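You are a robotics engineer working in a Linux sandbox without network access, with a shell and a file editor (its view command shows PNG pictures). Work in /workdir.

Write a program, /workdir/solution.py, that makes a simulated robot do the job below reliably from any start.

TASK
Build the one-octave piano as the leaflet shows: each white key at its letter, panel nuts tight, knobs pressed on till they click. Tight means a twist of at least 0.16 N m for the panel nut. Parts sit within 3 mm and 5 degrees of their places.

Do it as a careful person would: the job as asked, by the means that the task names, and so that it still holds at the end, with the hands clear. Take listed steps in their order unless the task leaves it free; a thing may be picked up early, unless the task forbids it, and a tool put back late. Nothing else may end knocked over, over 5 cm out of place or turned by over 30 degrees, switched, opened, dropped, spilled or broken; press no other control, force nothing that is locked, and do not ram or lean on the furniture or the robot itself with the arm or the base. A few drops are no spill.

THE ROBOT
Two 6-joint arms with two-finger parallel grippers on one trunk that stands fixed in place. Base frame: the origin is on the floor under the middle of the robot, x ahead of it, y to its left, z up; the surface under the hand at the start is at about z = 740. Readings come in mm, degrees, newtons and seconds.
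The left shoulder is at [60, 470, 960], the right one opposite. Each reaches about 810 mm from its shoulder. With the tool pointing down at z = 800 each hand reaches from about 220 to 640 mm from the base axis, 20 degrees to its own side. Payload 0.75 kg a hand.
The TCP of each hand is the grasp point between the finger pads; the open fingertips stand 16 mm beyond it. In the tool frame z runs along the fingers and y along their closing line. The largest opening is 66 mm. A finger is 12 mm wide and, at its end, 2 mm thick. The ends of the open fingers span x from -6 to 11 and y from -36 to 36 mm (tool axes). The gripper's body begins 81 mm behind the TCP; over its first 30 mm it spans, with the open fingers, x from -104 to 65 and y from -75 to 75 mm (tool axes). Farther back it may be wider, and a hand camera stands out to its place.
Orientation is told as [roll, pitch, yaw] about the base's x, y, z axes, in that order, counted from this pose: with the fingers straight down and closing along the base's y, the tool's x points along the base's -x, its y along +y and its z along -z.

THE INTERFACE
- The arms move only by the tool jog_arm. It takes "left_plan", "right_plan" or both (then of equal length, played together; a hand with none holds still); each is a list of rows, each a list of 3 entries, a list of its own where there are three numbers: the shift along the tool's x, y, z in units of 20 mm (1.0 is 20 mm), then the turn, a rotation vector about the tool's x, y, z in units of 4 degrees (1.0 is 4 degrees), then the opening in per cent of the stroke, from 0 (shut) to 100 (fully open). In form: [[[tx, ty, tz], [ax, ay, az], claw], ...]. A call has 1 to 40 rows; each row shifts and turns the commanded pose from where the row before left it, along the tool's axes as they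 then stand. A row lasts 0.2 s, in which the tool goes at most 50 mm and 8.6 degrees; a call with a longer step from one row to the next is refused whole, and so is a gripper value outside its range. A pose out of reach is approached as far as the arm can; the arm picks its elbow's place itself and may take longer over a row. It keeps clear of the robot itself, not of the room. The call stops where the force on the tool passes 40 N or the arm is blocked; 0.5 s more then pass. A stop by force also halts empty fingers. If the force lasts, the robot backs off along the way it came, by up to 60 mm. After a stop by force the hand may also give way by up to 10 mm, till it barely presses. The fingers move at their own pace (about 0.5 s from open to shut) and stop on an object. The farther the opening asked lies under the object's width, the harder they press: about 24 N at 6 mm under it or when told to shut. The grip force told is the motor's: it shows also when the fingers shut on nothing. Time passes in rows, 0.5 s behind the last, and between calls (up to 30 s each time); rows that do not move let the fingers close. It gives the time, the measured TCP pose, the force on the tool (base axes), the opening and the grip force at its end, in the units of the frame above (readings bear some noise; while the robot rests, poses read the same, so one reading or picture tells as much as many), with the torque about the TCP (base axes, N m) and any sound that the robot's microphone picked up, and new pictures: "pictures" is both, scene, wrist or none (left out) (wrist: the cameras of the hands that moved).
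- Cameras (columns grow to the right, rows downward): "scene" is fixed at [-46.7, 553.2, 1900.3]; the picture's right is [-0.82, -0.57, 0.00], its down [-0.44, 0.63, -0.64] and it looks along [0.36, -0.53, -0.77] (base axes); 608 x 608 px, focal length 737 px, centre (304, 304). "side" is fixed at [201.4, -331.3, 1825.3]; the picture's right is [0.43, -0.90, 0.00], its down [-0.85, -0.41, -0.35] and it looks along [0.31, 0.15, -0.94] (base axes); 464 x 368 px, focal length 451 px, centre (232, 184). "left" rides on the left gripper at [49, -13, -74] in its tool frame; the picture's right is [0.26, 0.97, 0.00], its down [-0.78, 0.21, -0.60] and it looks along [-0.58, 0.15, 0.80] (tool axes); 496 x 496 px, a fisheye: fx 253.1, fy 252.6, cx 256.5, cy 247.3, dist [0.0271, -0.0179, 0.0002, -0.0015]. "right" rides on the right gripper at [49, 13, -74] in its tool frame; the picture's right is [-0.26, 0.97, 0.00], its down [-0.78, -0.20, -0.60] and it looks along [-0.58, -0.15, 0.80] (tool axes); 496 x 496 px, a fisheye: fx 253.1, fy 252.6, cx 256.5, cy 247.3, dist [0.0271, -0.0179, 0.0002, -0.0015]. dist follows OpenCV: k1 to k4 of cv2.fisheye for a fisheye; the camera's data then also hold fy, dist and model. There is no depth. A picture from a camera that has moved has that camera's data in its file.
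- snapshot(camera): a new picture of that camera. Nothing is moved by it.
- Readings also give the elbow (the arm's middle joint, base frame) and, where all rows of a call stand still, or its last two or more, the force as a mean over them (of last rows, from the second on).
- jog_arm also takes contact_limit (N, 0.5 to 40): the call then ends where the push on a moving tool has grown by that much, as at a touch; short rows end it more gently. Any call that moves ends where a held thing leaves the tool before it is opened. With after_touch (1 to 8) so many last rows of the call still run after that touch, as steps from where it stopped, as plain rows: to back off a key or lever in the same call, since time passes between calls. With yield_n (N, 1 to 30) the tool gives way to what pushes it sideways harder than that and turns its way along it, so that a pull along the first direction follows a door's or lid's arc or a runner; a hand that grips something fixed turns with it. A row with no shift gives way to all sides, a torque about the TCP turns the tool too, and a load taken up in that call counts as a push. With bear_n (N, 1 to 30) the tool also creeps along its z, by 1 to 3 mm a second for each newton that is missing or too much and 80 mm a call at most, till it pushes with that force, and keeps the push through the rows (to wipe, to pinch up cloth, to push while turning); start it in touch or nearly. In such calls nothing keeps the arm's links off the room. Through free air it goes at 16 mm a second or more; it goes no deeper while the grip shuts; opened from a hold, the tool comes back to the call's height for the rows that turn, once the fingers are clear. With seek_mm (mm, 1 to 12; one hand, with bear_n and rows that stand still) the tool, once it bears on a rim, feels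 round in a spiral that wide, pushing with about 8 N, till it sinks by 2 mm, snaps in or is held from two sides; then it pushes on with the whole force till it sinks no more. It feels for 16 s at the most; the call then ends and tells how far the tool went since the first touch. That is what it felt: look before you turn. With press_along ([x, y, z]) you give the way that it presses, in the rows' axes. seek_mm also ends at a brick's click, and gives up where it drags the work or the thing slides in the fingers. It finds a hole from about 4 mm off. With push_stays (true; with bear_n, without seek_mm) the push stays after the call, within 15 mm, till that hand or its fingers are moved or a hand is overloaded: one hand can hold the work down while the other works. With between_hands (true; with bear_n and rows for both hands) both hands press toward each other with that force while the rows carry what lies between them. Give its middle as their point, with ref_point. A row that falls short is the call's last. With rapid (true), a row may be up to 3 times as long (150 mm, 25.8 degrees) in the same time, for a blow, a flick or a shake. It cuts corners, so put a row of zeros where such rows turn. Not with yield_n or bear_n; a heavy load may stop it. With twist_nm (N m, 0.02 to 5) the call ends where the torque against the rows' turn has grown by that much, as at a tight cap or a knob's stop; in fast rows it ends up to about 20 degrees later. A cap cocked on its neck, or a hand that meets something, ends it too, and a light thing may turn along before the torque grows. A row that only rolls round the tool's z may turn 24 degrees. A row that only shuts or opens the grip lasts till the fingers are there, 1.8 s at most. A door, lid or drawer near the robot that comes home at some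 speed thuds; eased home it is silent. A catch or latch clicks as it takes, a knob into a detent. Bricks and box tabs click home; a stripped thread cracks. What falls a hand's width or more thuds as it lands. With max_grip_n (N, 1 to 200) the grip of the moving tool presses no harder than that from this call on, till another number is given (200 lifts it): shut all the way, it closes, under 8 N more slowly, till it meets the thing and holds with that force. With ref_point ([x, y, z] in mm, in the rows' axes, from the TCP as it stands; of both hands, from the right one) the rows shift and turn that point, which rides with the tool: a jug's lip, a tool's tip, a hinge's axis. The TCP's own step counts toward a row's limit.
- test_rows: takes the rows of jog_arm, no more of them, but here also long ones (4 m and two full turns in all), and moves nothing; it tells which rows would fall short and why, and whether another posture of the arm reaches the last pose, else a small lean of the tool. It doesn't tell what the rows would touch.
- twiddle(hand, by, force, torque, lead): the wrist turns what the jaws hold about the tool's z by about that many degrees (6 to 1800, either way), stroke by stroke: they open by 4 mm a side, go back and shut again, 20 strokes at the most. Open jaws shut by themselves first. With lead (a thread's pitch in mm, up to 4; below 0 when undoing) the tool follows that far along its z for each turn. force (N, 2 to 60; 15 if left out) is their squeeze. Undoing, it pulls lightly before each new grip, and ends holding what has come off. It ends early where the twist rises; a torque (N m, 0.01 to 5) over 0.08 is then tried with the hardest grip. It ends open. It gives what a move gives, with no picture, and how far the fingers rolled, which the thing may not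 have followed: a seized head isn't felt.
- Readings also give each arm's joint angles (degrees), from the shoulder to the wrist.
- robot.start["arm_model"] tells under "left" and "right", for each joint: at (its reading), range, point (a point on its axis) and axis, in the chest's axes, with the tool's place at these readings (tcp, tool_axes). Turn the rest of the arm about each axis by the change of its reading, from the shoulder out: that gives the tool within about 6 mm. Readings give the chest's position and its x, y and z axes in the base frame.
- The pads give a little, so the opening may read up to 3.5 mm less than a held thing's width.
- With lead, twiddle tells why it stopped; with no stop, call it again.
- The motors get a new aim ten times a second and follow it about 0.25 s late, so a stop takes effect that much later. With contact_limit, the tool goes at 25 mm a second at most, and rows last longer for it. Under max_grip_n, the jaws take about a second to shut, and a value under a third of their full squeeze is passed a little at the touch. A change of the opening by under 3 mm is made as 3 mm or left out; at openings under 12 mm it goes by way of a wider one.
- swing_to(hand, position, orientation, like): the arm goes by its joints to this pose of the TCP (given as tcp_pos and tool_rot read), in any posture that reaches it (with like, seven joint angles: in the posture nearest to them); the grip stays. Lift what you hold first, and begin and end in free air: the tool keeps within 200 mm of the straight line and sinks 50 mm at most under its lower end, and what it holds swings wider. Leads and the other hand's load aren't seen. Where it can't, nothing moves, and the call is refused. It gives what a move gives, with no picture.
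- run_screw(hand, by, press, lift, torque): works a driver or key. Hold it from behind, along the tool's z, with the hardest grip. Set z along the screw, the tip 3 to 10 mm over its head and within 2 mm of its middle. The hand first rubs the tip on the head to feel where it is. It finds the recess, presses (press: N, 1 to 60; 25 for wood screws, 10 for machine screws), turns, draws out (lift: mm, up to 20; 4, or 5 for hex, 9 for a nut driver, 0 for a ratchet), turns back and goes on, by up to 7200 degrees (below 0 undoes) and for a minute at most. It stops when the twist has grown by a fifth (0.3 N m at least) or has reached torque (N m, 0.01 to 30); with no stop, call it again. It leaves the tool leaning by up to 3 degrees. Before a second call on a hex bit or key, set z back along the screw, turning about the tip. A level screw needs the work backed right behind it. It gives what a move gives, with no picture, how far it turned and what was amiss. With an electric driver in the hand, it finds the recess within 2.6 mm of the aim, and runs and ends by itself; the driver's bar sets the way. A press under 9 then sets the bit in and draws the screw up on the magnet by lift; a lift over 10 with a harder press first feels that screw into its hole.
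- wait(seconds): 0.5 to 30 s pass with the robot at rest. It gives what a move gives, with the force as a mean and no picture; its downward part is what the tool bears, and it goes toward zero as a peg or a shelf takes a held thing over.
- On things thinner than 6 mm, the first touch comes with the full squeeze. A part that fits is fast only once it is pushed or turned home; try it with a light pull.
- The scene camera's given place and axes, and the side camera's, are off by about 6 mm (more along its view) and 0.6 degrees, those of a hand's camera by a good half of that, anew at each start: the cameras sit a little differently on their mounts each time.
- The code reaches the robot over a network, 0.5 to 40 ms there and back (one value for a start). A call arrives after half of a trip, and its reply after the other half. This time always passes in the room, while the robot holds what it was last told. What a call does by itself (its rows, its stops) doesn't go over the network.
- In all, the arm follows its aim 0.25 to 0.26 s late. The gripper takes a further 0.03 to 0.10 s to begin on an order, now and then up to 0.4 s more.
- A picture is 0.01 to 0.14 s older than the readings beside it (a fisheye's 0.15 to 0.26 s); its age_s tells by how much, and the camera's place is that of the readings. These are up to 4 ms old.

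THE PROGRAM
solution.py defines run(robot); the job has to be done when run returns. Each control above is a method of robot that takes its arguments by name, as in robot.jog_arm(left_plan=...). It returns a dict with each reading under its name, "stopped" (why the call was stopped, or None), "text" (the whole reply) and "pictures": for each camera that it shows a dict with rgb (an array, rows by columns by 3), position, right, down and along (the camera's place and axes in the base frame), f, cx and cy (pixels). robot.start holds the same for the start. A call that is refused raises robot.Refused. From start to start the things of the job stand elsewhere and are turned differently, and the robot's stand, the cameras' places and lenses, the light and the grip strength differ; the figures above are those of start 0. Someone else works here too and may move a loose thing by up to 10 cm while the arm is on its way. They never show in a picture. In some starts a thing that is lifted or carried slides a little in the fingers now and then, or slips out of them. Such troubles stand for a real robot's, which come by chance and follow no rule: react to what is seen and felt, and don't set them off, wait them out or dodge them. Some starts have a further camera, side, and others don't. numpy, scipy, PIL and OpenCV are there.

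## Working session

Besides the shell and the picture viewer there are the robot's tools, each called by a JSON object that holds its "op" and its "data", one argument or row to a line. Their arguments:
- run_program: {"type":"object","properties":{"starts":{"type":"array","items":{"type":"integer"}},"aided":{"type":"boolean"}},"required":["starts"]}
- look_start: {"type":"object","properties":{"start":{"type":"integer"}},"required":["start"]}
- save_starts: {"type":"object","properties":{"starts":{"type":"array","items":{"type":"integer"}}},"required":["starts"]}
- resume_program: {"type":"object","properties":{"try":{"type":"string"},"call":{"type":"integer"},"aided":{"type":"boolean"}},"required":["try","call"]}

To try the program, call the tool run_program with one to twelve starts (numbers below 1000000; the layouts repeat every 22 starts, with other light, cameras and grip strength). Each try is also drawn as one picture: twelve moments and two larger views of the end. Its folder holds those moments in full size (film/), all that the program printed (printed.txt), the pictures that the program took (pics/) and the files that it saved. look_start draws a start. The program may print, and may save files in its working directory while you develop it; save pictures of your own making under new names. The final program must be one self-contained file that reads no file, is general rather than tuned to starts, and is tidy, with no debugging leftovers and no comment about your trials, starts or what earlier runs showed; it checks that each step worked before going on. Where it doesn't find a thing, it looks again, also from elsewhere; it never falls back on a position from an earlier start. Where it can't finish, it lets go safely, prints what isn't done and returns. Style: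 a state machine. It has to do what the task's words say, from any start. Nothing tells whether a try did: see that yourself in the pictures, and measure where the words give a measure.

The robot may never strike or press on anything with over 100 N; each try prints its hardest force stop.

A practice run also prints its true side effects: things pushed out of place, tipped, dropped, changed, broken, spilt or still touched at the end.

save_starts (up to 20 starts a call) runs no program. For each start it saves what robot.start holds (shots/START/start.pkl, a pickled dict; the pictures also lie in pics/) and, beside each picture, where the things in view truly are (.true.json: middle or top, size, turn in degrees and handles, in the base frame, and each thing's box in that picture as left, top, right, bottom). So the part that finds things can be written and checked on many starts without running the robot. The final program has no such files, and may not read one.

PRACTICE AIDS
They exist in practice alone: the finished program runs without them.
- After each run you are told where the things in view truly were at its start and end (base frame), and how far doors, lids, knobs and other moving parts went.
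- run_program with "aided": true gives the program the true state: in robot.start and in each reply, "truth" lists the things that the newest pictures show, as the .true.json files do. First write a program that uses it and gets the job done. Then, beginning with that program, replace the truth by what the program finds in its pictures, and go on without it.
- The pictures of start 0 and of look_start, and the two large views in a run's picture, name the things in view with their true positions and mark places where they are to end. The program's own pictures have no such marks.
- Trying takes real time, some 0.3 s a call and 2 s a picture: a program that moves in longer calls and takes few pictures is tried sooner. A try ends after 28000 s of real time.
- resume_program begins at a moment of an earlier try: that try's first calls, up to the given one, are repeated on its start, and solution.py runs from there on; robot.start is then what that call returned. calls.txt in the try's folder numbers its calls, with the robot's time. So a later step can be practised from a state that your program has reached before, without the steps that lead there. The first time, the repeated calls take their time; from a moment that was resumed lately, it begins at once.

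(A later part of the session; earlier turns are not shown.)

```bash
cd /workdir; cat lib/60_plan.py
```

```text
# ---------------------------------------------------------------- grips, ways and free room

JOINT_MARGIN = np.array([5, 1.2, 5, 5, 4, 5])
EASY_REACH = 572.0
HOVER, RELEASE = 42.0, 4.0
Grip = namedtuple('Grip', 'tool held width span cost final')
Leg = namedtuple('Leg', 'side grip opening spot')


def pinches(x, y, z, headings, width, cost, final=True, leans=range(-30, 46, 5)):
    """Grips with the fingertips at one place of a part, the camera toward each heading, at every lean toward it."""
    found = []
    for heading, lean in itertools.product(headings, leans):
        tool = shift(x, y, z + 5 * abs(math.sin(math.radians(lean)))) @ turn(2, heading) @ turn(1, lean) @ turn(0, 180) @ shift(*-TIP)
        found.append(Grip(tool, tool, width, width, cost + (lean / 16) ** 2, final and abs(lean) < 26))
    return found


@functools.cache
def grips(part):
    found = []
    if part.kind == 'white':
        x, width = float(part.shape.boxes[-3, 0].mean()), float(np.ptp(part.shape.boxes[-3, 0]))
        for y, z, heading in itertools.product((-12, 3, 16, 27), (3, 7), (-90, 90)):
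            found += pinches(x, y, z, [heading], width, ((y - 10) / 16) ** 2 + z / 4 + 2 * (heading > 0))
        found += pinches(0, -45, 3, (-90, 90), 22.6, 5, False) + pinches(x, 50, 3, (-90, 90), width, 3, False)
        found += pinches(tail_x(part), 44.7, 14.5, (0, 180), 13, 3.5)
    elif part.kind == 'black':
        for y, heading in itertools.product((-25, -12, 0), (-90, 90)):
            found += pinches(0, y, 14.5, [heading], 10.7, ((y - 8) / 16) ** 2 + 1.5 * (heading > 0))
        for y in (-30, 8, 32):
            found += pinches(0, y, 3, (-90, 90), 11.7, ((y - 8) / 20) ** 2, False)
        found += pinches(0, 24.7, 14.5, (0, 180), 13, 4, False)
    elif part.kind == 'board':
        for x in (-45, -30, -15, 0, 15, 30, 45):
            found += pinches(x, 8.9, 3, (0, 180), 12.4, (x / 22) ** 2)
    elif part.kind == 'panel':
        for x in (-25, 0, 25):
            found += pinches(x, 0, 1.2, (0, 180), 58, (x / 20) ** 2)
    elif part.kind == 'case':
        leans = (-20, -10, 0, 10, 20)
        for side in (-1, 1):
            for x in (25, 75):
                found += pinches(side * x, -79.9, 13.2, (0, 180), 4.2, 1, leans=leans) + pinches(side * x, 79, 38, (0, 180), 6, 1, leans=(-5, 0, 5))
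            for y, z in ((-68, 15), (-25, 15), (33, 37), (70, 37)):
                found += pinches(side * 107.5, y, z, (-90, 90), 21, 0, leans=leans)
    else:
        found = pinches(0, 0, 4, range(0, 360, 30), 2 * float(part.shape.hi[0]), 0, False)
        found = [g._replace(final=True, tool=g.tool @ shift(TIP[0]), held=g.held @ shift(TIP[0])) if g.cost == 0 else g for g in found]
    return found


def skewed(grip, yaw, roll):
    """A grip that comes in askew, for the sake of reach; the part swings into line as the fingers shut."""
    tip, a, b = apply(grip.tool, TIP), math.radians(abs(yaw)), math.radians(abs(roll))
    span = round(grip.width / math.cos(a) + 22 * math.tan(a) + 16 * b)
    swing = turn(2, yaw) @ twist(np.r_[0, 0, 0, roll * np.cross(grip.tool[:3, 1], (0, 0, 1))])
    tool = shift(*tip + (0, 0, (span / 2 + 5) * b)) @ swing @ shift(*-tip) @ grip.tool
    return grip._replace(tool=tool, span=span, cost=grip.cost + (yaw / 11) ** 2 + (roll / 5) ** 2)


@functools.cache
def hand_points(gap):
    """Points on the skin of the fingers, the camera and the gripper's body."""
    points = [(x, side * (gap / 2 + y), 16 - back) for back in (0, 3, 6, 9, 13, 18, 25, 35, 46) for side in (-1, 1)
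              for x in np.linspace(-1.3 - 0.36 * back, 8.7 + 0.21 * back, 5) for y in (0, 1.8 + 0.42 * back)]
    points += itertools.product((-26, 0, 28), (-gap / 2 - 27, -gap / 2, gap / 2, gap / 2 + 27), (-45,))
    points += itertools.product((35, 65), (-30, 0, 30), (-66,))
    points += itertools.product(np.linspace(-104, 65, 7), np.linspace(-75, 75, 7), (-81,))
    points += itertools.product((-104, 65), (-75, 75), (-111,))
    return np.array(points)


def skin(shape):
    """Points on the edges of a shape."""
    return shape.edges[::3, :3]


def spread_out(poses, points):
    return points @ np.swapaxes(poses[:, :3, :3], 1, 2) + poses[:, None, :3, 3]


def raised(T, height):
    return shift(z=height) @ T


class Planner:
    """Chooses grips, ways and places that the arms reach and that touch nothing."""

    def __init__(self, world):
        self.world = world

    def clearance(self, X, without=(), up_to=20.0):
        """For each set of points, how far it stays from all known things."""
        least = np.full(X.shape[:2], up_to)
        for shape, T in self.world.obstacles(without):
            local = (X - T[:3, 3]) @ T[:3, :3]
            near = ((local > shape.lo - up_to) & (local < shape.hi + up_to)).all(2)
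            if near.any():
                least[near] = np.minimum(least[near], shape.distance(local[near]))
        return least.min(1, initial=up_to)

    def strain(self, side, tools):
        """A cost for nearing the ends of the joints at these poses and above them; infinite beyond."""
        q = self.world.hands[side].readings_for(np.stack([tools, raised(tools, HOVER)]))
        room = (np.minimum(q - JOINT_LOW, JOINT_HIGH - q) / JOINT_MARGIN - 1).min((0, 2))
        return np.where(room > 0, 3 * np.exp(-np.abs(room) / 1.8), np.inf)

    def rate(self, side, choices, pose, play, without=()):
        """The cost of having each grip, opened by play, on a part at this pose; infinite where it cannot be."""
        tools = pose @ np.array([g.tool for g in choices])
        cost = self.strain(side, tools)
        k = np.flatnonzero(np.isfinite(cost))
        if len(k):
            X = spread_out(tools[k], np.array([hand_points(min(choices[i].span + play, Arm.FULL_GAP)) for i in k]))
            room = np.minimum(self.clearance(X, without, 6.0), 1.5 * (X[..., 2].min(1) - TABLE_Z))
            cost[k] += np.where(room > 0.2, 1.5 * np.exp(-np.abs(room) / 1.5), np.inf)
        return cost

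    def pick_costs(self, side, thing, choices):
        """The cost of each grip on a thing where it lies, and the opening to come down with."""
        plays = np.array([12.0, 8.0, 5.0])
        costs = np.array([self.rate(side, choices, thing.pose, play) + (12 - play) / 4 for play in plays])
        return costs.min(0), np.array([g.span for g in choices]) + plays[costs.argmin(0)]

    def seat_costs(self, thing, choices, seat, drops=np.array([3.0, 0.0])):
        """The cost of each grip for fitting a part, and how high above its seat it has to be let go."""
        costs = np.array([self.rate('right', choices, raised(self.world.case.pose @ seat, drop), RELEASE, [thing]) + drop / 2 for drop in drops])
        return costs.min(0), drops[costs.argmin(0)]

    def fitting(self, thing, grip):
        """The seat of a held part, turned as suits wrist and camera if the part is round, and the height to let go at."""
        options, grip = [], grip._replace(tool=inv(thing.local), span=grip.width)
        for yaw in range(0, 360, 15) if thing.shape.round else [0]:
            seat = thing.part.seat @ turn(2, yaw)
            cost, drop = self.seat_costs(thing, [grip], seat, np.array([4.5, 3.0, 1.5, 0.0]))
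            hand = self.world.hands['right']
            roll = hand.readings_for(self.world.case.pose @ seat @ grip.tool)[5]
            cost += (roll / 110) ** 4 + max(roll, 0) / 40 * (thing.part.kind == 'nut') + norm((seat @ grip.tool @ hand.mount)[:2, 3]) / 30
            options.append((cost[0], seat, drop[0]))
        return min(options, key=lambda o: o[0])[1:]

    def turning_grip(self, nut):
        """The grip on a nut that leaves the wrist the most room to turn it."""
        finals = [g for g in grips(nut.part) if g.final]
        return min(finals, key=lambda g: abs(self.world.hands['right'].readings_for(nut.pose @ g.tool)[5] + 110))

    def handiest(self, part):
        """The thing to serve as this part: of loose ones that are alike, the one that is easiest to take."""
        def trouble(thing):
            choices = grips(thing.part)
            return min((self.pick_costs(side, thing, choices)[0] + [g.cost + 8 * (side == 'left' or not g.final) for g in choices]).min()
                       for side in SHOULDER)

        thing = self.world.thing(part)
        alike = [t for t in self.world.things if t.part.kind == part.kind and t.found and t.parent is None]
        if part.kind in ('black', 'nut') and thing.parent is None and alike:
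            best = min(alike, key=trouble)
            thing.part, best.part = best.part, part
        return self.world.thing(part)

    def leg(self, thing):
        """The next move of a part: straight to its seat, or to a spot on the table from where it can go there."""
        finals = [g for g in grips(thing.part) if g.final]
        at_seat = self.seat_costs(thing, finals, thing.part.seat)[0] + [g.cost for g in finals]
        if thing.shape.round:
            at_seat[:] = at_seat.min()
        if not np.isfinite(at_seat).any():
            return None
        costs, openings = self.pick_costs('right', thing, finals)
        k = np.argmin(costs + at_seat)
        direct = Leg('right', finals[k], openings[k], None) if np.isfinite(costs[k] + at_seat[k]) else None
        if costs[k] + at_seat[k] < at_seat.min() + 6:
            return direct
        cost, ferry = self.ferry(thing, self.picks(thing), finals, at_seat)
        return ferry if cost + 3 < costs[k] + at_seat[k] else direct

    def lay_aside(self, thing, leg):
        """A leg that ends with the held part on the table, to be taken anew; without a spot if there is none."""
        finals = [g for g in grips(thing.part) if g.final]
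        ferry = self.ferry(thing, [(0, leg.side, leg.grip, leg.opening)], finals, np.array([g.cost for g in finals]))[1]
        return ferry or leg._replace(spot=None)

    def spots(self, thing):
        """Free places on the table, with a cost for a near neighbour."""
        yaws = [0] if thing.shape.round else range(0, 360, 20)
        poses = np.array([on_table(x, y, yaw) for x in range(290, 620, 25) for y in range(-500, 260, 25) for yaw in yaws])
        X = spread_out(poses, thing.shape.edges[::8, :3])
        on_top = X[:, :, 0].min(1) > self.world.front
        room = self.clearance(X[on_top], [thing], 25.0)
        return poses[on_top][room > 9], (25 - room[room > 9]) / 8

    def ferry(self, thing, picks, finals, at_seat):
        """The cheapest way, by one of these picks, to a spot where a final grip can be had: its cost and its leg."""
        spots, crowded = self.spots(thing)
        after = np.array([self.strain('right', spots @ finals[k].tool) + at_seat[k] for k in np.argsort(at_seat)[:12]]).min(0)
        after = np.where(np.isfinite(after), after, 30 + norm(spots[:, :2, 3] - SHOULDER['right'][:2]) / 20) + crowded
        after += norm(spots[:, :2, 3] - thing.pose[:2, 3]) / 300
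        options = []
        for cost, side, grip, opening in picks:
            total = cost / 2 + self.strain(side, spots @ grip.held) + after
            options += [(total[i], Leg(side, grip, opening, spots[i])) for i in np.argsort(total)[:10]]
        best = np.inf, None
        for cost, leg in sorted(options, key=lambda o: o[0])[:40]:
            cost += self.rate(leg.side, [leg.grip._replace(tool=leg.grip.held, span=leg.grip.width)], leg.spot, 10, [thing])[0]
            best = min(best, (cost, leg), key=lambda o: o[0])
        return best

    def picks(self, thing):
        """The best ways for either hand to take a thing, skewed ones only if need be: cost, side, grip and opening."""
        options, plain = [], grips(thing.part)
        for skews in ([], [(yaw, 0) for yaw in (-30, -15, 15, 30)], itertools.product((-30, -15, 0, 15, 30), (-15, 15))):
            choices = [skewed(g, *skew) for skew in skews for g in plain if not g.final and thing.part.kind in ('white', 'black')]
            choices = choices if skews else plain
            for side in SHOULDER if choices else ():
                costs, openings = self.pick_costs(side, thing, choices)
                costs += [g.cost for g in choices]
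                options += [(costs[k], side, choices[k], openings[k]) for k in np.argsort(costs)[:10] if np.isfinite(costs[k])]
            if any(option[0] < 14 for option in options):
                break
        return options

    def stretch(self, case_poses, parts):
        """How far the farthest of these seats lies from the right shoulder."""
        seats = spread_out(case_poses, np.array([part.seat[:3, 3] for part in parts]))
        return norm(seats[..., :2] - self.world.hands['right'].stand[:2, 3] - SHOULDER['right'][:2]).max(1)

    def pull(self, parts):
        """A pull that brings the seats nearer: the grip, its opening and the case's poses on the way; None if there is no room."""
        case, choices = self.world.case, grips(CASE)
        costs, openings = self.pick_costs('right', case, choices)
        costs += [g.cost for g in choices]
        places = {tuple(apply(choices[k].tool, TIP)[:2].round()): k for k in np.argsort(-costs) if np.isfinite(costs[k])}
        rim, inside = np.vstack([CASE.shape.edges[::3, :3] * (1, 1, 0) + (0, 0, z) for z in (1, 18)]), [case, *self.world.seated()]
        rim = rim[(np.abs(rim[:, :2]) > CASE.shape.hi[:2] - 1).any(1)]
        margin = min(9.0, self.clearance(apply(case.pose, rim)[None], inside)[0] - 0.5)
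        toward = math.degrees(math.atan2(*(SHOULDER['right'] - case.pose[:3, 3])[1::-1]))
        now, options = max(self.stretch(case.pose[None], parts)[0], EASY_REACH), []
        for (place, k), heading in itertools.product(places.items(), toward + np.arange(-75, 76, 15)):
            poses = self.slide(case.pose, np.array(place), heading)
            turned = np.abs([yaw_of(inv(self.world.case_at_first) @ T) for T in poses])
            free = (self.clearance(spread_out(poses, rim), inside, 10.0) > margin) & np.isfinite(self.strain('right', poses @ choices[k].tool))
            cost = np.maximum(self.stretch(poses, parts), EASY_REACH) + 0.6 * np.arange(len(poses)) + 0.3 * turned + 2 * costs[k]
            good = np.logical_and.accumulate(free & (turned < 22)) & (cost < now - 6)
            options += [(cost[n], choices[k], openings[k], poses[:n + 1]) for n in np.flatnonzero(good) if n > 1]
        return next((o[1:] for o in sorted(options, key=lambda o: o[0])[:120] if self.leaves_room(o[3][-1])), None)

    def leaves_room(self, pose):
        """True if the parts that would lie close to the case at this pose could still be taken."""
        case, before = self.world.case, self.world.case.local
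        gaps = [(t, *(CASE.shape.distance(apply(inv(T) @ t.pose, skin(t.shape))).min() for T in (pose, before)))
                for t in self.world.things[1:] if t.found and t.parent is None]
        case.local = pose
        try:
            return all(np.isfinite([self.rate(side, grips(t.part), t.pose, 10).min() for side in SHOULDER]).any()
                       for t, new, old in gaps if new < min(35, old - 2))
        finally:
            case.local = before

    @staticmethod
    def slide(pose, place, heading, step=6.0, gyration=150.0):
        """The poses of the case while one place of it is pulled along a straight line."""
        poses, way = [], step * turn(2, heading)[:3, 0]
        for _ in range(28):
            v = way @ pose[:3, :3]
            angle = math.degrees((place[0] * v[1] - place[1] * v[0]) / (gyration ** 2 + place @ place))
            pose = shift(*way) @ pose @ shift(*place) @ turn(2, angle) @ shift(*-place)
            poses.append(pose)
        return np.array(poses)

    def within_reach(self, side, tool):
        """The pose, drawn toward the shoulder if the arm is too short for it."""
        inward = np.r_[(SHOULDER[side] - tool[:3, 3])[:2], 0]
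        poses = np.array([shift(*(d * inward / norm(inward))) @ tool for d in range(0, 120, 2)])
        return poses[np.argmax(self.world.hands[side].readings_for(poses)[:, 2] > JOINT_LOW[2] + 1)]

    def hover(self, side, tool, gap):
        """A pose over a grip from which to look at it."""
        poses = np.array([self.within_reach(side, raised(tool, HOVER + more)) for more in range(0, 60, 8)])
        free = self.clearance(spread_out(poses, hand_points(gap)), [WALL, LEAFLET_STAND]) > 9
        return poses[np.argmax(free) if free.any() else -1]

    def way(self, side, goal, gap, held=None):
        """Goals for going up, across at the lowest safe height, and down to a pose."""
        start, points = self.world.hands[side].pose, hand_points(gap)
        if held:
            points = np.vstack([points, apply(held.local, skin(held.shape))])
        lowest = [apply(T, points)[:, 2].min() - TABLE_Z for T in (start, goal)]
        for height in range(40, 150, 8):
            ends = [self.within_reach(side, raised(T, max(0, height - low))) for T, low in zip((start, goal), lowest)]
            X = spread_out(np.array([ends[0], *line(side, *ends, 10)]), points)
            if self.clearance(X[:, X[..., 2].min(0) < TABLE_Z + 90], [held, WALL, LEAFLET_STAND]).min() > 12 and X[..., 2].min() > TABLE_Z + 33:
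                break
        return [*ends, goal]
```

```bash
cd /workdir; cat lib/40_world.py
```

```text
# ---------------------------------------------------------------- what is where

JOINT_DOUBT = np.array([0.6, 0.7, 0.7, 2.8, 2.8, 3.5])
STAND_DOUBT = np.array([4.5, 4.5, 3.0, 0.35, 0.35, 0.0])
POSTURE_DOUBT = np.array([0.7, 0.7, 0.9, 0.22, 0.22, 0.12])
READING_DOUBT = np.array([0.15, 0.15, 0.12, 0.05, 0.05, 0.05])
GRIPPED, SLIDING = np.array([0.8, 0.15, 0.7, 0.35, 1.0, 0.3]), np.array([2.5, 0.25, 2.5, 0.5, 5.0, 0.4])
LEVEL = np.diag([1, 1, 0, 0, 0, 1])


class Hand:
    """The true pose of a tool: the readings with steady errors of stand and joints, and a rest that changes with posture."""

    def __init__(self, side, slot, q):
        self.side, self.slot, self.q = side, slice(slot, slot + 18), q
        self.errors, self.mount, self.parent, self.anchored = np.zeros((3, 6)), None, None, False
        self.shoulder = shift(*SHOULDER[side])

    @property
    def stand(self):
        return self.shoulder @ twist(self.errors[0]) @ inv(self.shoulder)

    @property
    def pose(self):
        return self.stand @ forward(self.side, self.q + self.errors[1]) @ twist(self.errors[2])

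    @property
    def camera(self):
        return self.pose @ self.mount

    def readings_for(self, T):
        return inverse(self.side, inv(self.stand) @ T @ inv(twist(self.errors[2]))) - self.errors[1]

    def freedom(self):
        return np.hstack([adjoint(inv(self.pose) @ self.shoulder), jacobian(self.side, self.q + self.errors[1]), np.eye(6)])

    def correct(self, change):
        self.errors = self.errors + change.reshape(3, 6)


class Thing:
    """A piece of the kit, with its pose on the table, in a hand or in the case."""

    def __init__(self, part, slot):
        self.part, self.slot = part, slice(slot, slot + 6)
        self.parent, self.local, self.found = None, None, False
        self.agreement, self.edges, self.misses = 0.0, 0.0, 0
        self.letters, self.nearest = np.zeros(len(WHITES)), np.inf

    @property
    def shape(self):
        return self.part.shape

    @property
    def pose(self):
        return self.local if self.parent is None else self.parent.pose @ self.local

    @property
    def least_edges(self):
        return 6 if self.shape.round else 100 if self.part is CASE else 0.3 * self.shape.radius

    @property
    def recognised(self):
        return self.part.kind != 'white' or (self.nearest < 200 and WHITES[self.letters.argmax()] is self.part)

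    def freedom(self):
        return np.eye(6)

    def correct(self, change):
        if self.local is not None:
            self.local = self.local @ twist(change)


class World:
    """One Kalman filter over the errors of both arms and the poses of all things."""

    def __init__(self, joints):
        self.hands = {side: Hand(side, 18 * i, q) for i, (side, q) in enumerate(joints.items())}
        self.things = [Thing(part, 36 + 6 * i) for i, part in enumerate([CASE, *LEAFLET])]
        self.case = self.things[0]
        self.nodes = [*self.hands.values(), *self.things]
        self.P = np.diag(np.r_[np.tile(np.r_[STAND_DOUBT, JOINT_DOUBT, POSTURE_DOUBT], 2), np.zeros(6 * len(self.things))] ** 2)
        self.fixtures, self.front, self.case_at_first = {}, None, None

    def thing(self, part):
        return next(t for t in self.things if t.part is part)

    def seated(self):
        return [t for t in self.things if t.found and t.parent is self.case]

    def family(self, thing):
        """A thing and all that sits in it."""
        return [t for t in self.things if thing in (t, t.parent)]

    def shape_of(self, thing):
        return assembled(tuple(t.part for t in self.family(thing)[1:])) if thing is self.case else thing.shape

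    def obstacles(self, without=()):
        """Shapes and poses of all that a hand must not touch."""
        things = [t for t in self.things if t.found and t not in without]
        pins = [(PINS, self.case.pose)] if self.case in things else []
        return [(t.shape, t.pose) for t in things] + pins + [f for f in self.fixtures.items() if f[0] not in without]

    def note_fixtures(self):
        """Where the parts first lay tells where the table reaches and where battens and leaflet stand."""
        panel, case = self.thing(PANEL), self.case.pose
        if self.case_at_first is None:
            self.case_at_first = case
            self.fixtures[LEAFLET_STAND] = on_table(case[0, 3] + CASE.shape.hi[1] + 35, case[1, 3], 0)
        if panel.found and BATTENS not in self.fixtures:
            self.fixtures[BATTENS] = panel.pose
        if self.front is None:
            self.front = min(apply(t.pose, t.shape.edges[:, :3])[:, 0].min() for t in self.things if t.found) + 5

    # ---- the filter

    def sway(self, node):
        """How the state's errors move a hand or thing, as a twist of the base frame."""
        S = np.zeros((6, len(self.P)))
        while node is not None:
            S[:, node.slot] = adjoint(node.pose) @ node.freedom()
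            node = node.parent
        return S

    def relative(self, thing, other_sway):
        return adjoint(inv(thing.pose)) @ (self.sway(thing) - other_sway)

    def correct(self, change):
        for node in self.nodes:
            node.correct(change[node.slot])

    def save(self):
        return self.P.copy(), [dict(vars(node)) for node in self.nodes]

    def restore(self, saved):
        self.P = saved[0].copy()
        for node, fields in zip(self.nodes, saved[1]):
            vars(node).update(fields)

    def gain(self, H, information):
        return self.P @ H.T @ np.linalg.inv(np.eye(len(H)) + information @ H @ self.P @ H.T)

    def shrink(self, H, information):
        self.P = self.P - self.gain(H, information) @ information @ H @ self.P
        self.P = (self.P + self.P.T) / 2

    def loosen(self, thing, sigma, about=np.eye(4)):
        """A thing may have moved by sigma, in the axes of a frame that is given in its own."""
        A = adjoint(about) * sigma
        self.P[thing.slot, thing.slot] += A @ A.T

    def put(self, thing, pose, sigma, parent=None):
        """Forget what was known of a thing's pose and begin anew."""
        self.P[thing.slot, :] = self.P[:, thing.slot] = 0
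        thing.parent, thing.local = parent, pose if parent is None else inv(parent.pose) @ pose
        for t in self.family(thing):
            t.found, t.misses = True, 0
        self.loosen(thing, sigma)

    def sight(self, hand, thing, pose, sigma):
        """A thing is seen lying at this pose; its place on the table shares the errors of the hand that sees it."""
        self.put(thing, pose, np.zeros(6))
        here, A = shift(*pose[:3, 3]), np.eye(len(self.P))
        A[thing.slot] = adjoint(inv(pose) @ here) @ LEVEL @ adjoint(inv(here)) @ self.sway(hand)
        self.P = A @ self.P @ A.T
        self.loosen(thing, sigma)

    def lose(self, thing):
        """A thing is no longer where it was; its pose stays as the place to begin the search."""
        thing.parent, thing.local = None, thing.pose
        for t in self.family(thing):
            t.found = False

    def attach(self, thing, parent):
        """From now on the thing moves with this hand or thing, or lies still."""
        A = np.eye(len(self.P))
        A[thing.slot] = self.relative(thing, self.sway(parent))
        self.P = A @ self.P @ A.T
        thing.parent, thing.local = parent, thing.pose if parent is None else inv(parent.pose) @ thing.pose

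    def moved(self, hand, q):
        step = untwist(inv(forward(hand.side, hand.q)) @ forward(hand.side, q))
        keep, rest = math.exp(-norm(step[:3]) / 120 - norm(step[3:]) / 30), slice(hand.slot.stop - 6, hand.slot.stop)
        hand.q, hand.errors = q, hand.errors * [[1], [1], [keep]]
        self.P[rest, :] *= keep
        self.P[:, rest] *= keep
        self.P[rest, rest] += np.diag((1 - keep ** 2) * POSTURE_DOUBT ** 2 + READING_DOUBT ** 2)

    # ---- pictures

    def scene(self, hand, things):
        back = inv(hand.camera)
        return [(t.shape, back @ t.pose) for t in things]

    def others(self, hand, thing=None):
        without = self.family(thing) if thing else []
        return self.scene(hand, [t for t in self.things if t.found and t not in without])

    def look(self, hand, view, focus=None):
        """Take in a picture, catch up with what has slid, drop what has gone and seek what is missing."""
        if not hand.anchored:
            if not self.anchor(hand, view):
                return
        elif self.case.found or not self.find_case(hand, view):
            self.observe(hand, view)
        changed = False
        for thing in self.things:
            if thing.parent is self.case and (thing is not focus or self.case.agreement < 0.4):
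                continue
            if thing.found and thing.edges > thing.least_edges and thing.agreement < (0.5 if thing is focus else 0.3):
                changed |= self.catch_up(hand, view, thing, thing is focus)
            elif thing.edges > thing.least_edges:
                thing.misses = 0
        for thing in self.things:
            if thing.found and thing.parent is None and (thing.agreement > 0.3 or thing is focus):
                changed |= self.read_letter(hand, view, thing, thing is focus and not thing.recognised)
        if self.search(hand, view) or changed:
            self.observe(hand, view)

    def anchor(self, hand, view):
        """Learn how a hand truly stands from a first clear sight of the case; True if that worked."""
        before = self.save()
        if self.case.found:
            good = self.observe(hand, view, 40) and self.case.agreement > 0.5 and self.case.edges > 120
        else:
            good = self.find_case(hand, view)
        if not good:
            self.restore(before)
        hand.anchored = good
        return good

    def catch_up(self, hand, view, thing, urgent):
        """Seek a thing that the picture does not bear out, close to where it was; True if its state changed."""
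        sigma, about = (5, 7, 0.3, 0.1, 0.1, 5) if thing.parent is None else (2, 2, 4, 5, 3, 2), np.eye(4)
        if thing.parent is hand:
            sigma, about = SLIDING, inv(thing.local) @ shift(*TIP)
        T, agreement, edges = fit(view, self.shape_of(thing), inv(hand.camera) @ thing.pose, sigma, self.others(hand, thing), about)
        if agreement > max(0.5, thing.agreement + 0.15) and edges > thing.least_edges:
            self.put(thing, hand.camera @ T, np.zeros(6), thing.parent)
            self.loosen(thing, np.multiply(sigma, 0.5), about)
            return True
        thing.misses += (thing.agreement < 0.3) * (2 if urgent else 1)
        if thing.misses >= 2 and thing.parent is None:
            self.lose(thing)
        return not thing.found

    def find_wall(self, views):
        """The dark joint between table and wall, from pictures with their cameras' poses."""
        x, y = np.arange(330, 750, 5.0), np.arange(-800, -540, 2.0)
        valleys = []
        for view, camera in views:
            uv = view.project(apply(inv(camera), np.stack(np.broadcast_arrays(x[:, None], y, TABLE_Z), -1)))
            level = np.ma.array(np.log(view.colours(uv, 0.6).mean(2).clip(0) + 5), mask=~view.sees(uv))
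            valleys.append(2 * level[:, 8:-8] - level[:, 16:] - level[:, :-16])
        depth = np.ma.median(np.ma.vstack(valleys), 0).filled(0)
        if depth.min() < -0.2:
            self.fixtures[WALL] = on_table(500, y[8 + depth.argmin()], 0)

    def observe(self, hand, view, guesses=14):
        """Take in a picture, from other guesses too if the camera's place is doubtful; True if the picture fits."""
        before, best, rng = self.save(), (-1.0, None), np.random.default_rng(0)
        guess, (variance, axes) = np.zeros(len(self.P)), np.linalg.eigh(self.P)
        for _ in range(guesses):
            quality, doubtful = self.refine(hand, view, guess)
            if not doubtful or quality > 0.62:
                return quality > 0.4
            best = max(best, (quality, self.save()), key=lambda b: b[0])
            self.restore(before)
            guess = axes @ (np.sqrt(np.abs(variance)) * rng.normal(size=len(guess)))
        if best[0] > 0.5:
            self.restore(best[1])
        return best[0] > 0.5

    def refine(self, hand, view, guess):
        """Fit all found things to a picture.  Give the share of edges that agree, and whether most began far off."""
        things, total, doubtful = [t for t in self.things if t.found], guess.copy(), None
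        self.correct(guess)
        for t in self.things:
            t.agreement = t.edges = 0.0
        for (scale, reach), finer in zip((*STAGES, (1, 2.5)), (10, 4, 0, 0)):
            scene, sway, last = self.scene(hand, things), self.sway(hand), reach < 3
            H = np.array([self.relative(t, sway) for t in things])
            distance = np.array([max(norm(apply(T, shape.middle)), 80) for shape, T in scene])
            variance = np.einsum('tij,tij->ti', H @ self.P, H) * [[1] * 3 + [math.radians(t.shape.radius) ** 2] * 3 for t in things]
            doubt = 2 * np.sqrt(np.abs(variance.sum(1))) * view.focal[0] / distance
            which = [i for i, t in enumerate(things) if doubt[i] >= finer and distance[i] < 520 and not (last and t.agreement < 0.3)]
            doubtful = doubt[distance < 520].min(initial=np.inf) > 10 if doubtful is None else doubtful
            if not which:
                self.correct(-total * last)
                continue
            sure = [i for i, t in enumerate(things) if last or (t.parent is hand and scale <= 2)]
            probes = Probes(view, scene, which, scale, reach, sure)
            stack, change = H[which].reshape(-1, len(self.P)), np.zeros(len(self.P))
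            for spread in spreads(scale, reach):
                found, w = probes.nearest((probes.slope * (H @ change)[probes.thing]).sum(1), spread)
                blocks = [self.evidence(probes, i, found, w / scale ** 2, distance[i]) for i in which]
                information = block_diag(*[b[:, :6] for b in blocks])
                pull = np.concatenate([b[:, 6] for b in blocks])
                change = self.gain(stack, information) @ (pull + information @ stack @ total) - total
            if last:
                self.shrink(stack, information)
            elif scale == 1:
                at = (probes.slope * (H @ change)[probes.thing]).sum(1)
                for i in which:
                    things[i].agreement, things[i].edges = probes.agreement(at, i)
            self.correct(change)
            total += change
        quality = self.pooled(things)[0]
        self.case.agreement, self.case.edges = self.pooled(self.family(self.case))
        return quality, doubtful

    @staticmethod
    def pooled(things):
        edges = sum(t.edges for t in things)
        return sum(t.agreement * t.edges for t in things) / (edges + 10), edges

    @staticmethod
    def evidence(probes, i, found, w, distance):
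        """Information matrix and pull of one thing's edges, held to what the shape's own errors allow."""
        mine = probes.thing == i
        J = probes.slope[mine]
        block = (J.T * w[mine]) @ np.c_[J, found[mine]] * 5 / (1 + probes.strength[mine].sum() / 30)
        floor = np.array([0.05 + 0.0015 * distance] * 3 + [0.08] * 3) ** 2
        return np.linalg.solve(np.eye(6) + block[:, :6] * floor, block)

    def find_case(self, hand, view):
        """Find the case in a picture whose camera is known only roughly; True if that worked."""
        before, top = self.save(), TopView(view, hand.camera, self.others(hand), 20 + len(self.family(self.case)) / 2)
        for (x, y, yaw), half in itertools.product(top.candidates(self.shape_of(self.case), 2, 0.3), (0, 180)):
            self.sight(hand, self.case, on_table(x, y, yaw + half), (12, 12, 0.05, 0.02, 0.02, 4))
            if self.observe(hand, view) and self.case.agreement > 0.58 and self.case.edges > 150:
                return True
            self.restore(before)
        return False

    def search(self, hand, view):
        """Look through a picture for the things that are missing; True if any turned up."""
        news, tops, lost = False, {}, [t for t in self.things[1:] if not t.found and t.parent is None]
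        for kind in dict.fromkeys(t.part.kind for t in lost):
            missing = [t for t in lost if t.part.kind == kind]
            z, height = (BATTEN_HEIGHT, 22) if kind == 'panel' else (0, 10)
            if height not in tops:
                tops[height] = TopView(view, hand.camera, self.others(hand), height)
            for x, y, yaw in tops[height].candidates(missing[0].shape, len(missing) + 2):
                best = self.examine(hand, view, missing[0].part, on_table(x, y, yaw, z)) if missing else None
                if best and best[0].kind == kind:
                    part, pose = best
                    thing = next((t for t in missing if t.part is part), missing[0])
                    missing.remove(thing)
                    self.sight(hand, thing, pose @ shift((tail_x(part) - tail_x(thing.part)) / 2), (3, 3, 0.05, 0.02, 0.02, 2))
                    thing.letters, thing.nearest = np.zeros(len(WHITES)), np.inf
                    self.read_letter(hand, view, thing, True)
                    news, tops = True, {}
        return news

    def examine(self, hand, view, part, guess):
        """The part and pose that a place in the picture shows, or None."""
        camera, others, best = hand.camera, self.others(hand), (0.0, None, None)
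        variants = [WHITES[i] for i in (0, 1, 2, 7)] if part.kind == 'white' else [NUTS[0], *KNOBS] if part.shape.round else [part]
        for variant, half in itertools.product(variants, (0,) if part.shape.round else (0, 180)):
            start = inv(camera) @ guess @ turn(2, half) @ shift(-0.7 * tail_x(variant))
            T, agreement, edges = fit(view, variant.shape, start, (5, 7, 0.5, 0.2, 0.2, 5), others)
            lo, hi = variant.shape.lo - 4, variant.shape.hi + 4
            score = agreement + likeness(view, variant.shape, T, (lo[0], hi[0], lo[1], hi[1], min(hi[2] - 4, 12)), others)
            if edges > 0.5 * variant.shape.radius * 200 / norm(T[:3, 3]) and score > best[0]:
                best = score, variant, camera @ T
        if best[0] < 1.2:
            return None
        return best[1], on_table(*best[2][:2, 3], yaw_of(best[2]), guess[2, 3] - TABLE_Z)

    def read_letter(self, hand, view, thing, urgent):
        """Weigh the letters that a loose white key may bear, and share them out anew; True if one was read."""
        T = inv(hand.camera) @ thing.pose
        letter = apply(T, [(x, y, KEY_HEIGHT) for x in (-6, 6) for y in (-57, -45)])
        distance = norm(letter.mean(0))
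        if thing.part.kind != 'white' or (distance > 0.85 * thing.nearest and not urgent) or not view.sees(view.project(letter)).all():
            return False
        others, scores, poses = self.others(hand, thing), [], {}
        for part in WHITES:
            start = T @ shift((tail_x(thing.part) - tail_x(part)) / 2)
            poses[part], agreement, _ = fit(view, part.shape, start, (3, 1.5, 0.3, 0.1, 0.1, 2), others)
            scores.append(agreement + likeness(view, part.shape, poses[part], (-9, 9, -60, -42, KEY_HEIGHT), others))
        thing.letters = thing.letters + (np.array(scores) - max(scores)) * (200 / distance) ** 2
        thing.nearest = min(thing.nearest, distance)
        loose = [t for t in self.things if t.part.kind == 'white' and t.parent is None]
        parts = [t.part for t in loose]
        votes = [[t.letters[WHITE_NAMES.index(p.name)] * t.found for p in parts] for t in loose]
        for t, k in zip(loose, linear_sum_assignment(votes, maximize=True)[1]):
            if t is thing or (t.found and parts[k] is not t.part):
                t.local = t.local @ (inv(T) @ poses[parts[k]] if t is thing else shift((tail_x(t.part) - tail_x(parts[k])) / 2))
                self.loosen(t, (2, 0.5, 0, 0, 0, 1.5))
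            t.part = parts[k]
        return True
```

```bash
cd /workdir; python tools/st.py 026; cat tools/st.py tools/lg.py tools/mv.py tools/dj.py; cat src/dev.py
```

```text
start0 1183/2052s  real 2286 s, cpu 180 s :: board pull pull C D > E > F*2 G*3 > A B > W b1 > b2*2 b2 b2*6 {540 it does not go onto its pins} > [551 -black key 2] > b2 b2*6 {649 it does not go onto its pins} > [659 -black key 2] b2 b2*2 b2 b2*6 {792 it does not go onto its pins} > b2 b2*5 {869 it has slid in fingers} > {894 fingers did not get down round black key 2} {910 fingers did not get down round black key 2} {926 fingers did not get down round black key 2} b2*4 [983 -black key 3] > b3 > b4 b4*6 {1120 it does not go onto its pins} > b4 b4
start2 1134/2084s  real 2279 s, cpu 136 s :: board pull C D > E F F G > A B > W*5 pull b1 b1*3 {440 it has slid in fingers} > b1 b2*3 b2*6 {563 it does not go onto its pins} > b2 > b3*2 b3 b3 b3 > b4 > b5 pull panel leftN tw0.23 > rightN tw0.19 tw0.23 red yellow > green
start3 1206/2084s  real 2491 s, cpu 183 s :: pull board pull pull C D {135 (held thing left tool} FIND137 D > E F F F F F F F G > A B > W > b1 > b2*6 {645 it does not go onto its pins} > b2*2 b2*6 {734 it does not go onto its pins} > [745 -black key 2] > b2*2 {787 it has slid in fingers} > b2*6 {847 it does not go onto its pins} > b2*6 {907 it does not go onto its pins} > b2 b2 b2*6 {1017 it does not go onto its pins} > b2*6 {1081 it does not go onto its pins} > b2*6 {1141 it does not go onto its pins} > b2*6 {1201 it does not go onto its pins}
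start4 952/1914s  real 2145 s, cpu 135 s :: board pull pull C D > E F G*2 > A B > W [350 -black key 1] b1 > b2 > b3 b3*4 {502 (force on tool passed its limit at 40 N (rea} > {507 (force on tool passed its limit at 52 N (rea} [508 -case -contact board -key C -key F -key G -key D -key B -key A -key E -wide key C -black key 2 +black key 4 -black key 1] > {513 (force on tool passed its limit at 41 N (rea} > {520 (force on tool passed its limit at 40 N (rea} > FIND531 b3 b4 > b5 pull panel*2 leftN tw0.24 rightN tw0.26 red yellow > green
start6 1198/2268s  real 2640 s, cpu 142 s :: pull board pull pull C D*2 > E > F G > A B > W b1 > b2*6 {468 it does not go onto its pins} > b2*6 {528 it does not go onto its pins} > b2*6 > b3 > b4*6 {709 it does not go onto its pins} > b4*6 {769 it does not go onto its pins} > b4 > b5 pull pull pull panel leftN tw0.11 tw0.21 > rightN tw0.23 red yellow > green
start7 1032/1949s  real 2286 s, cpu 120 s :: [19 -black key 4] board pull C [95 -key F] D > E FIND163 > F F G > A B > W pull b1 b2 b2*2 b2*4 {498 it has slid in fingers} > b2 b3 > b4 > b5 pull panel leftN tw0.24 rightN tw0.27 red yellow*6 {934 it does not go onto its pins} > yellow {985 fingers did not get down round green knob} > green
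start9 896/1770s  real 2025 s, cpu 101 s :: board pull C D > E F G > A B > W b1 b2 > b3*6 {444 it does not go onto its pins} > b3 > b4 > b5 pull pull panel leftN tw0.27 rightN tw0.26 red yellow > green
start10 1031/1872s  real 1990 s, cpu 131 s :: pull board pull C D > E*2 > F*2 F F F F F F*2 F F F G > A B > [609 -wide key C] FIND609 [612 -wide key C] FIND612 > W pull b1 b2 b2 b2*6 {804 it does not go onto its pins} > b2 > b3*2 > b4 > b5 pull panel
start12 82/218s  real 309 s, cpu 38 s :: pull board
start15 226/511s  real 658 s, cpu 57 s :: board*2 {61 it has slid in fingers} > board {88 it has slid in fingers} > [98 -contact board] FIND98 {113 fingers did not get down round contact board} {131 fingers did not get down round contact board} {147 fingers did not get down round contact board} [150 -contact board] FIND150 [152 -contact board] FIND152 {170 fingers did not get down round contact board} [173 -contact board] FIND173 [175 -contact board] FIND175 [177 -contact board] FIND177 {195 fingers did not get down round contact board} {211 fingers did not get down round contact board} [213 -contact board] FIND213 [217 -contact board] FIND217 [219 -contact board] FIND219
start17 1096/2182s  real 2268 s, cpu 134 s :: pull board pull C > D > E F G [241 -wide key C] > A pull B [340 -wide key C] FIND340 {361 fingers did not get down round wide key C} > W b1*6 {458 it does not go onto its pins} > b1*2 b2 b2*6 {589 it does not go onto its pins} > b2 > b3 > b4 > b5 panel leftN tw0.26 rightN tw0.22 red*4 yellow > green
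start18 68/200s  real 307 s, cpu 40 s :: pull pull
"""st.py RUNPREFIX : one line a start: tries per fit, troubles"""
import sys,re,glob
for d in sorted(glob.glob(f'/workdir/runs/{sys.argv[1]}_start*'),key=lambda d:int(d.split('start')[-1])):
    out=[]; cur=None; last=''; tr=[]
    for l in open(d+'/log.txt'):
        m=re.match(r'\[(\d+) (\d+)s\] (.*)',l)
        if not m:
            tr.append(l.strip()[:100]); continue
        t=m[3].strip(); last=m[1]+'/'+m[2]+'s'
        if re.match(r'[A-Z_]{3,} ',t) and not t.startswith(('CALL','TROUBLE')):
            s=t.split()[0]; name=re.sub(r'wide key C','W',t[len(s)+1:]); name=re.sub(r'black key ','b',name); name=re.sub(r'key |contact |top | knob','',name).replace(' nut','N').split(' ')[0]
            if s=='FIT': cur=[name,0]; out.append(cur)
            elif s in('PULL','SET_DOWN','FIND','RECOVER'): out.append([dict(PULL='pull',SET_DOWN='>',FIND='FIND'+m[1],RECOVER='')[s],1])
        if re.match(r'h [\d.]+ ',t) and cur is not None:
            h=float(t.split()[1]); 
            if len(cur)==2: cur.append(h)
            if h==cur[2]: cur[1]+=1
        if t.startswith('TROUBLE'): out.append(['{%s %s}'%(m[1],re.sub(r'the |right |arm was stopped |; the commanded.*|stopped in row \d+ \(\w+ hand\): ','',t[8:])[:44]),1])
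        if t.startswith('look') and re.search(r' -[a-z]',t): out.append(['[%s %s]'%(m[1],' '.join(re.findall(r' ([-+][a-z][^-+]*?)(?= [-+]| poor| key \w=>)',t))),1])
        if t.startswith('twists'): out.append(['tw%.2f'%sorted(eval(t[7:]))[-2:][0],1])
        if t.startswith('end'): last+=' '+t[4:]
    print(d.split('_')[-1],last,'::',' '.join(o[0]+('*%d'%o[1] if o[1]>1 else '') for o in out if o[0]),*tr[-3:])
"""lg.py run from to : compact log"""
import sys,re
run,a,b=sys.argv[1],int(sys.argv[2]),int(sys.argv[3]); pat=sys.argv[4] if len(sys.argv)>4 else None
for l in open(f'/workdir/runs/{run}/log.txt'):
    m=re.match(r'\[(\d+) (\d+)s\] (.*)',l)
    if not m: print(l.rstrip()); continue
    if a<=int(m[1])<=b:
        t=m[3]
        if pat and not re.search(pat,t): continue
        if t.startswith('CALL'):
            if 'stopped' not in t and 'heard' not in t: continue
            t='CALL '+' | '.join(x for x in t.split(' | ') if 'stopped' in x or 'heard' in x)[:110]
        t=re.sub(r'-?\d+\.\d+',lambda x:('%.1f'%float(x[0])) if not re.search(r'(case|twists)',t) else x[0],t); t=re.sub(r'\s+',' ',t).replace('[ ','[').replace(' ]',']').replace('. ',' ').replace('poor: ','' if t.rstrip().endswith('poor:') else 'poor:')
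        print(m[1],t[:230])
exec(open('/workdir/tools/dj.py').read())
run,a,b=sys.argv[1],int(sys.argv[2]),int(sys.argv[3])
for n,clock,side,q0,aims,q,target,sag,fr,state,F,gap in pickle.load(open(f'/workdir/runs/{run}/moves.pkl','rb')):
    if a<=n<=b: print(n,state,len(aims),'q',q.round(1),'aim-q',(aims[-1]-q).round(2),'short',None if target is None else (target-q).round(2),'sag',sag[:3].round(2),fr[:3].round(2),F)
exec(open('/workdir/tools/dl.py').read())
exec(open('/workdir/src/dev.py').read().split('class _Robot')[0])
def job(path): return _load(glob.glob('/workdir/runs/'+path+'*')[0],None)[0]
def lastjob(run): return _load(sorted(glob.glob(f'/workdir/runs/{run}/state/*'),key=os.path.getmtime)[-1],None)[0]
def look(run,name):
    w,hand,data,free,focus=_load(glob.glob(f'/workdir/runs/{run}/look/*{name}*')[0],None); v=View(data); v.free=np.unpackbits(free)[:v.free.size].reshape(v.free.shape); return w,hand,v,focus


# ================================================================ development hooks
import pickle as _pickle, time as _time, os as _os, io as _io, traceback as _tb
np.set_printoptions(suppress=True, linewidth=200, precision=2)
def _table(robot):
    T = {k: v for k, v in globals().items() if isinstance(v, (type, Shape, Part)) and not k.startswith('_')}
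    for p in [CASE, *LEAFLET]: T['part ' + p.name] = p; T['shape ' + p.name] = p.shape
    T['robot'] = robot
    return T
def _dump(obj, path, robot=None):
    ids = {id(v): k for k, v in _table(robot).items() if v is not None}
    class P(_pickle.Pickler):
        def persistent_id(self, o): return ids.get(id(o))
    with open(path, 'wb') as f: P(f).dump(obj)
def _load(path, robot=None):
    T = _table(robot)
    class U(_pickle.Unpickler):
        def persistent_load(self, k): return T[k]
    return U(open(path, 'rb')).load()
class _Robot:
    def __init__(s, r): s.r, s.n, s.start, s.clock = r, 0, r.start, 0; s.Refused = r.Refused; s.truth = None; s.looks = 0
    def __getattr__(s, k):
        f = getattr(s.r, k)
        def g(**a):
            rep = f(**a); s.n += 1; s.clock = rep.get('clock', s.clock)
            if rep.get('truth'): s.truth = rep['truth']
            if rep.get('stopped') or k not in ('jog_arm', 'swing_to', 'snapshot') or set(a) - {'left_plan', 'right_plan', 'pictures', 'hand', 'position', 'orientation', 'like', 'camera'} or rep.get('sound'):
                _say('CALL', k, {x: y for x, y in a.items() if 'plan' not in x}, ' | '.join(l for l in rep['text'].split('\n') if not l.startswith(('left_', 'chest', 'right_elbow', 'right_joint', 'clock', 'truth', 'right_t', 'right_contact')))[:900])
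            return rep
        return g
_R = None; _LOG = None; _MOVES = []
def _say(*a):
    print('[%d %.0fs]' % (_R.n, _R.clock), *a, file=_LOG, flush=True)
def _draw(view, scene):
    im = (255 * (np.clip(view.rgb[:, :, ::-1], 0, 255) / 255) ** .7).astype(np.uint8).copy()
    if scene:
        pr = Probes(view, scene, range(len(scene)), 1, 4)
        if len(pr.uv):
            sh, w = pr.nearest(np.zeros(len(pr.uv)), 3.0); q = w / (pr.strength + 1e-9) * (1 + (sh / 1.8) ** 2) ** 2
            for uv, s, w, st in zip(pr.uv, sh, q, pr.strength):
                if st > 0.05:
                    cv2.circle(im, tuple(int(v) for v in np.round(uv * 8)), 4, (0, 255, 0) if w > .3 and abs(s) < .6 else (0, 255, 255) if w > .3 and abs(s) < 1.3 else (0, 0, 255) if w > .3 else (255, 0, 255), -1, cv2.LINE_AA, 3)
    return im
_look0, _view0, _send0, _follow0 = World.look, View.__init__, Arm.send, Arm.follow
def _view(self, data): _view0(self, data); self.data = data
def _look(self, hand, view, focus=None):
    _R.looks = getattr(_R, 'looks', 0) + 1; name = 'look/%04d_%03d' % (_R.n, _R.looks)
    _dump((self, hand, view.data, np.packbits(view.free), focus), name + '.pkl'); t0 = _time.process_time()
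    was = {t: (t.found, t.part.name) for t in self.things}; p0 = hand.pose
    r = _look0(self, hand, view, focus)
    news = ['%s%s' % ('+' if t.found else '-', t.part.name) for t in self.things if t.found != was[t][0]] + ['%s=>%s' % (was[t][1], t.part.name) for t in self.things if t.found and was[t][0] and t.part.name != was[t][1]]
    _say('look', name[5:], hand.side[0], '%.1fs' % (_time.process_time() - t0), 'jump %.1f' % norm(hand.pose[:3, 3] - p0[:3, 3]), 'case %.2f/%d' % (self.case.agreement, self.case.edges),
         '%s %.2f/%d' % (focus.part.name, focus.agreement, focus.edges) if focus else '', *news,
         'poor: ' + ','.join('%s %.2f/%d' % (t.part.name, t.agreement, t.edges) for t in self.things if t.found and t.edges > t.least_edges and t.agreement < .35))
    if focus is not None and focus.parent is hand:
        _say('   in hand', untwist(shift(*-TIP) @ focus.local @ _J.leg.grip.held @ shift(*TIP)), 'to seat', untwist(inv(self.case.pose @ focus.part.seat) @ focus.pose))
    return r
def _send(self, aims, *a, **o):
    q0 = self.hand.q; r = _send0(self, aims, *a, **o)
    if len(aims): _MOVES.append((_R.n, _R.clock, self.side, q0, inverse(self.side, np.array(aims)), self.hand.q, getattr(self, 'target', None), self.sag.copy(), self.friction.copy(), _J.state.name, self.reply[self.side + '_contact_force'], self.gap))
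    self.target = None
    return r
def _follow(self, poses, *a, **k):
    self.target = self.hand.readings_for(poses[-1]); return _follow0(self, poses, *a, **k)
def _trace(self, *a):
    if not isinstance(a[0], str):
        h = a[0]; R = self.world.case.pose[:3, :3]
        _say('   h %.1f' % h, (self.arm.miss(self.over_seat(h), apply(self.thing.local, self.thing.part.sockets)) @ R).ravel(), np.array(self.arm.reply['right_contact_force']), self.arm.gap)
    else: _say('  ', *a)
def run(robot):
    global _R, _LOG, _J
    World.look, View.__init__, Arm.send, Arm.follow, Job.trace = _look, _view, _send, _follow, _trace
    _R = _Robot(robot); _LOG = open('log.txt', 'w'); _os.makedirs('look', exist_ok=True); _os.makedirs('state', exist_ok=True)
    if RESUME:
        _J, _R.n, _R.looks = _load(RESUME, _R)
    else: _J = Job(_R)
    if 'PREPARE' in globals(): PREPARE(_J)
    job = _J; t0 = _time.time()
    try:
        while job.state:
            _dump((job, _R.n, getattr(_R, 'looks', 0)), 'state/%04d_%s.pkl' % (_R.n, job.state.name), _R)
            if STOP(job): break
            extra = ''
            if job.state is State.PICK:
                g = job.leg.grip; extra = '%s tip %s lean %.0f head %.0f span %.0f open %.0f %s' % (job.leg.side, apply(g.tool, TIP), math.degrees(math.asin(g.held[2, 0])) * -1, yaw_of(g.held), g.span, job.leg.opening, '' if job.leg.spot is None else job.leg.spot[:2, 3])
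            if job.state is State.PULL: extra = 'tip %s from %s %.0f to %s %.0f' % (apply(job.tug[0].tool, TIP), job.world.case.pose[:2, 3], yaw_of(job.world.case.pose), job.tug[2][-1][:2, 3], yaw_of(job.tug[2][-1]))
            if job.state is not State.CHOOSE: _say(job.state.name, job.todo[0].name if job.todo else '', extra)
            job.step()
    except Exception:
        _say(_tb.format_exc()); print(_tb.format_exc()[-600:])
    _say('end; real %.0f s, cpu %.0f s' % (_time.time() - t0, _time.process_time()))
    _pickle.dump(_MOVES, open('moves.pkl', 'wb'))
```

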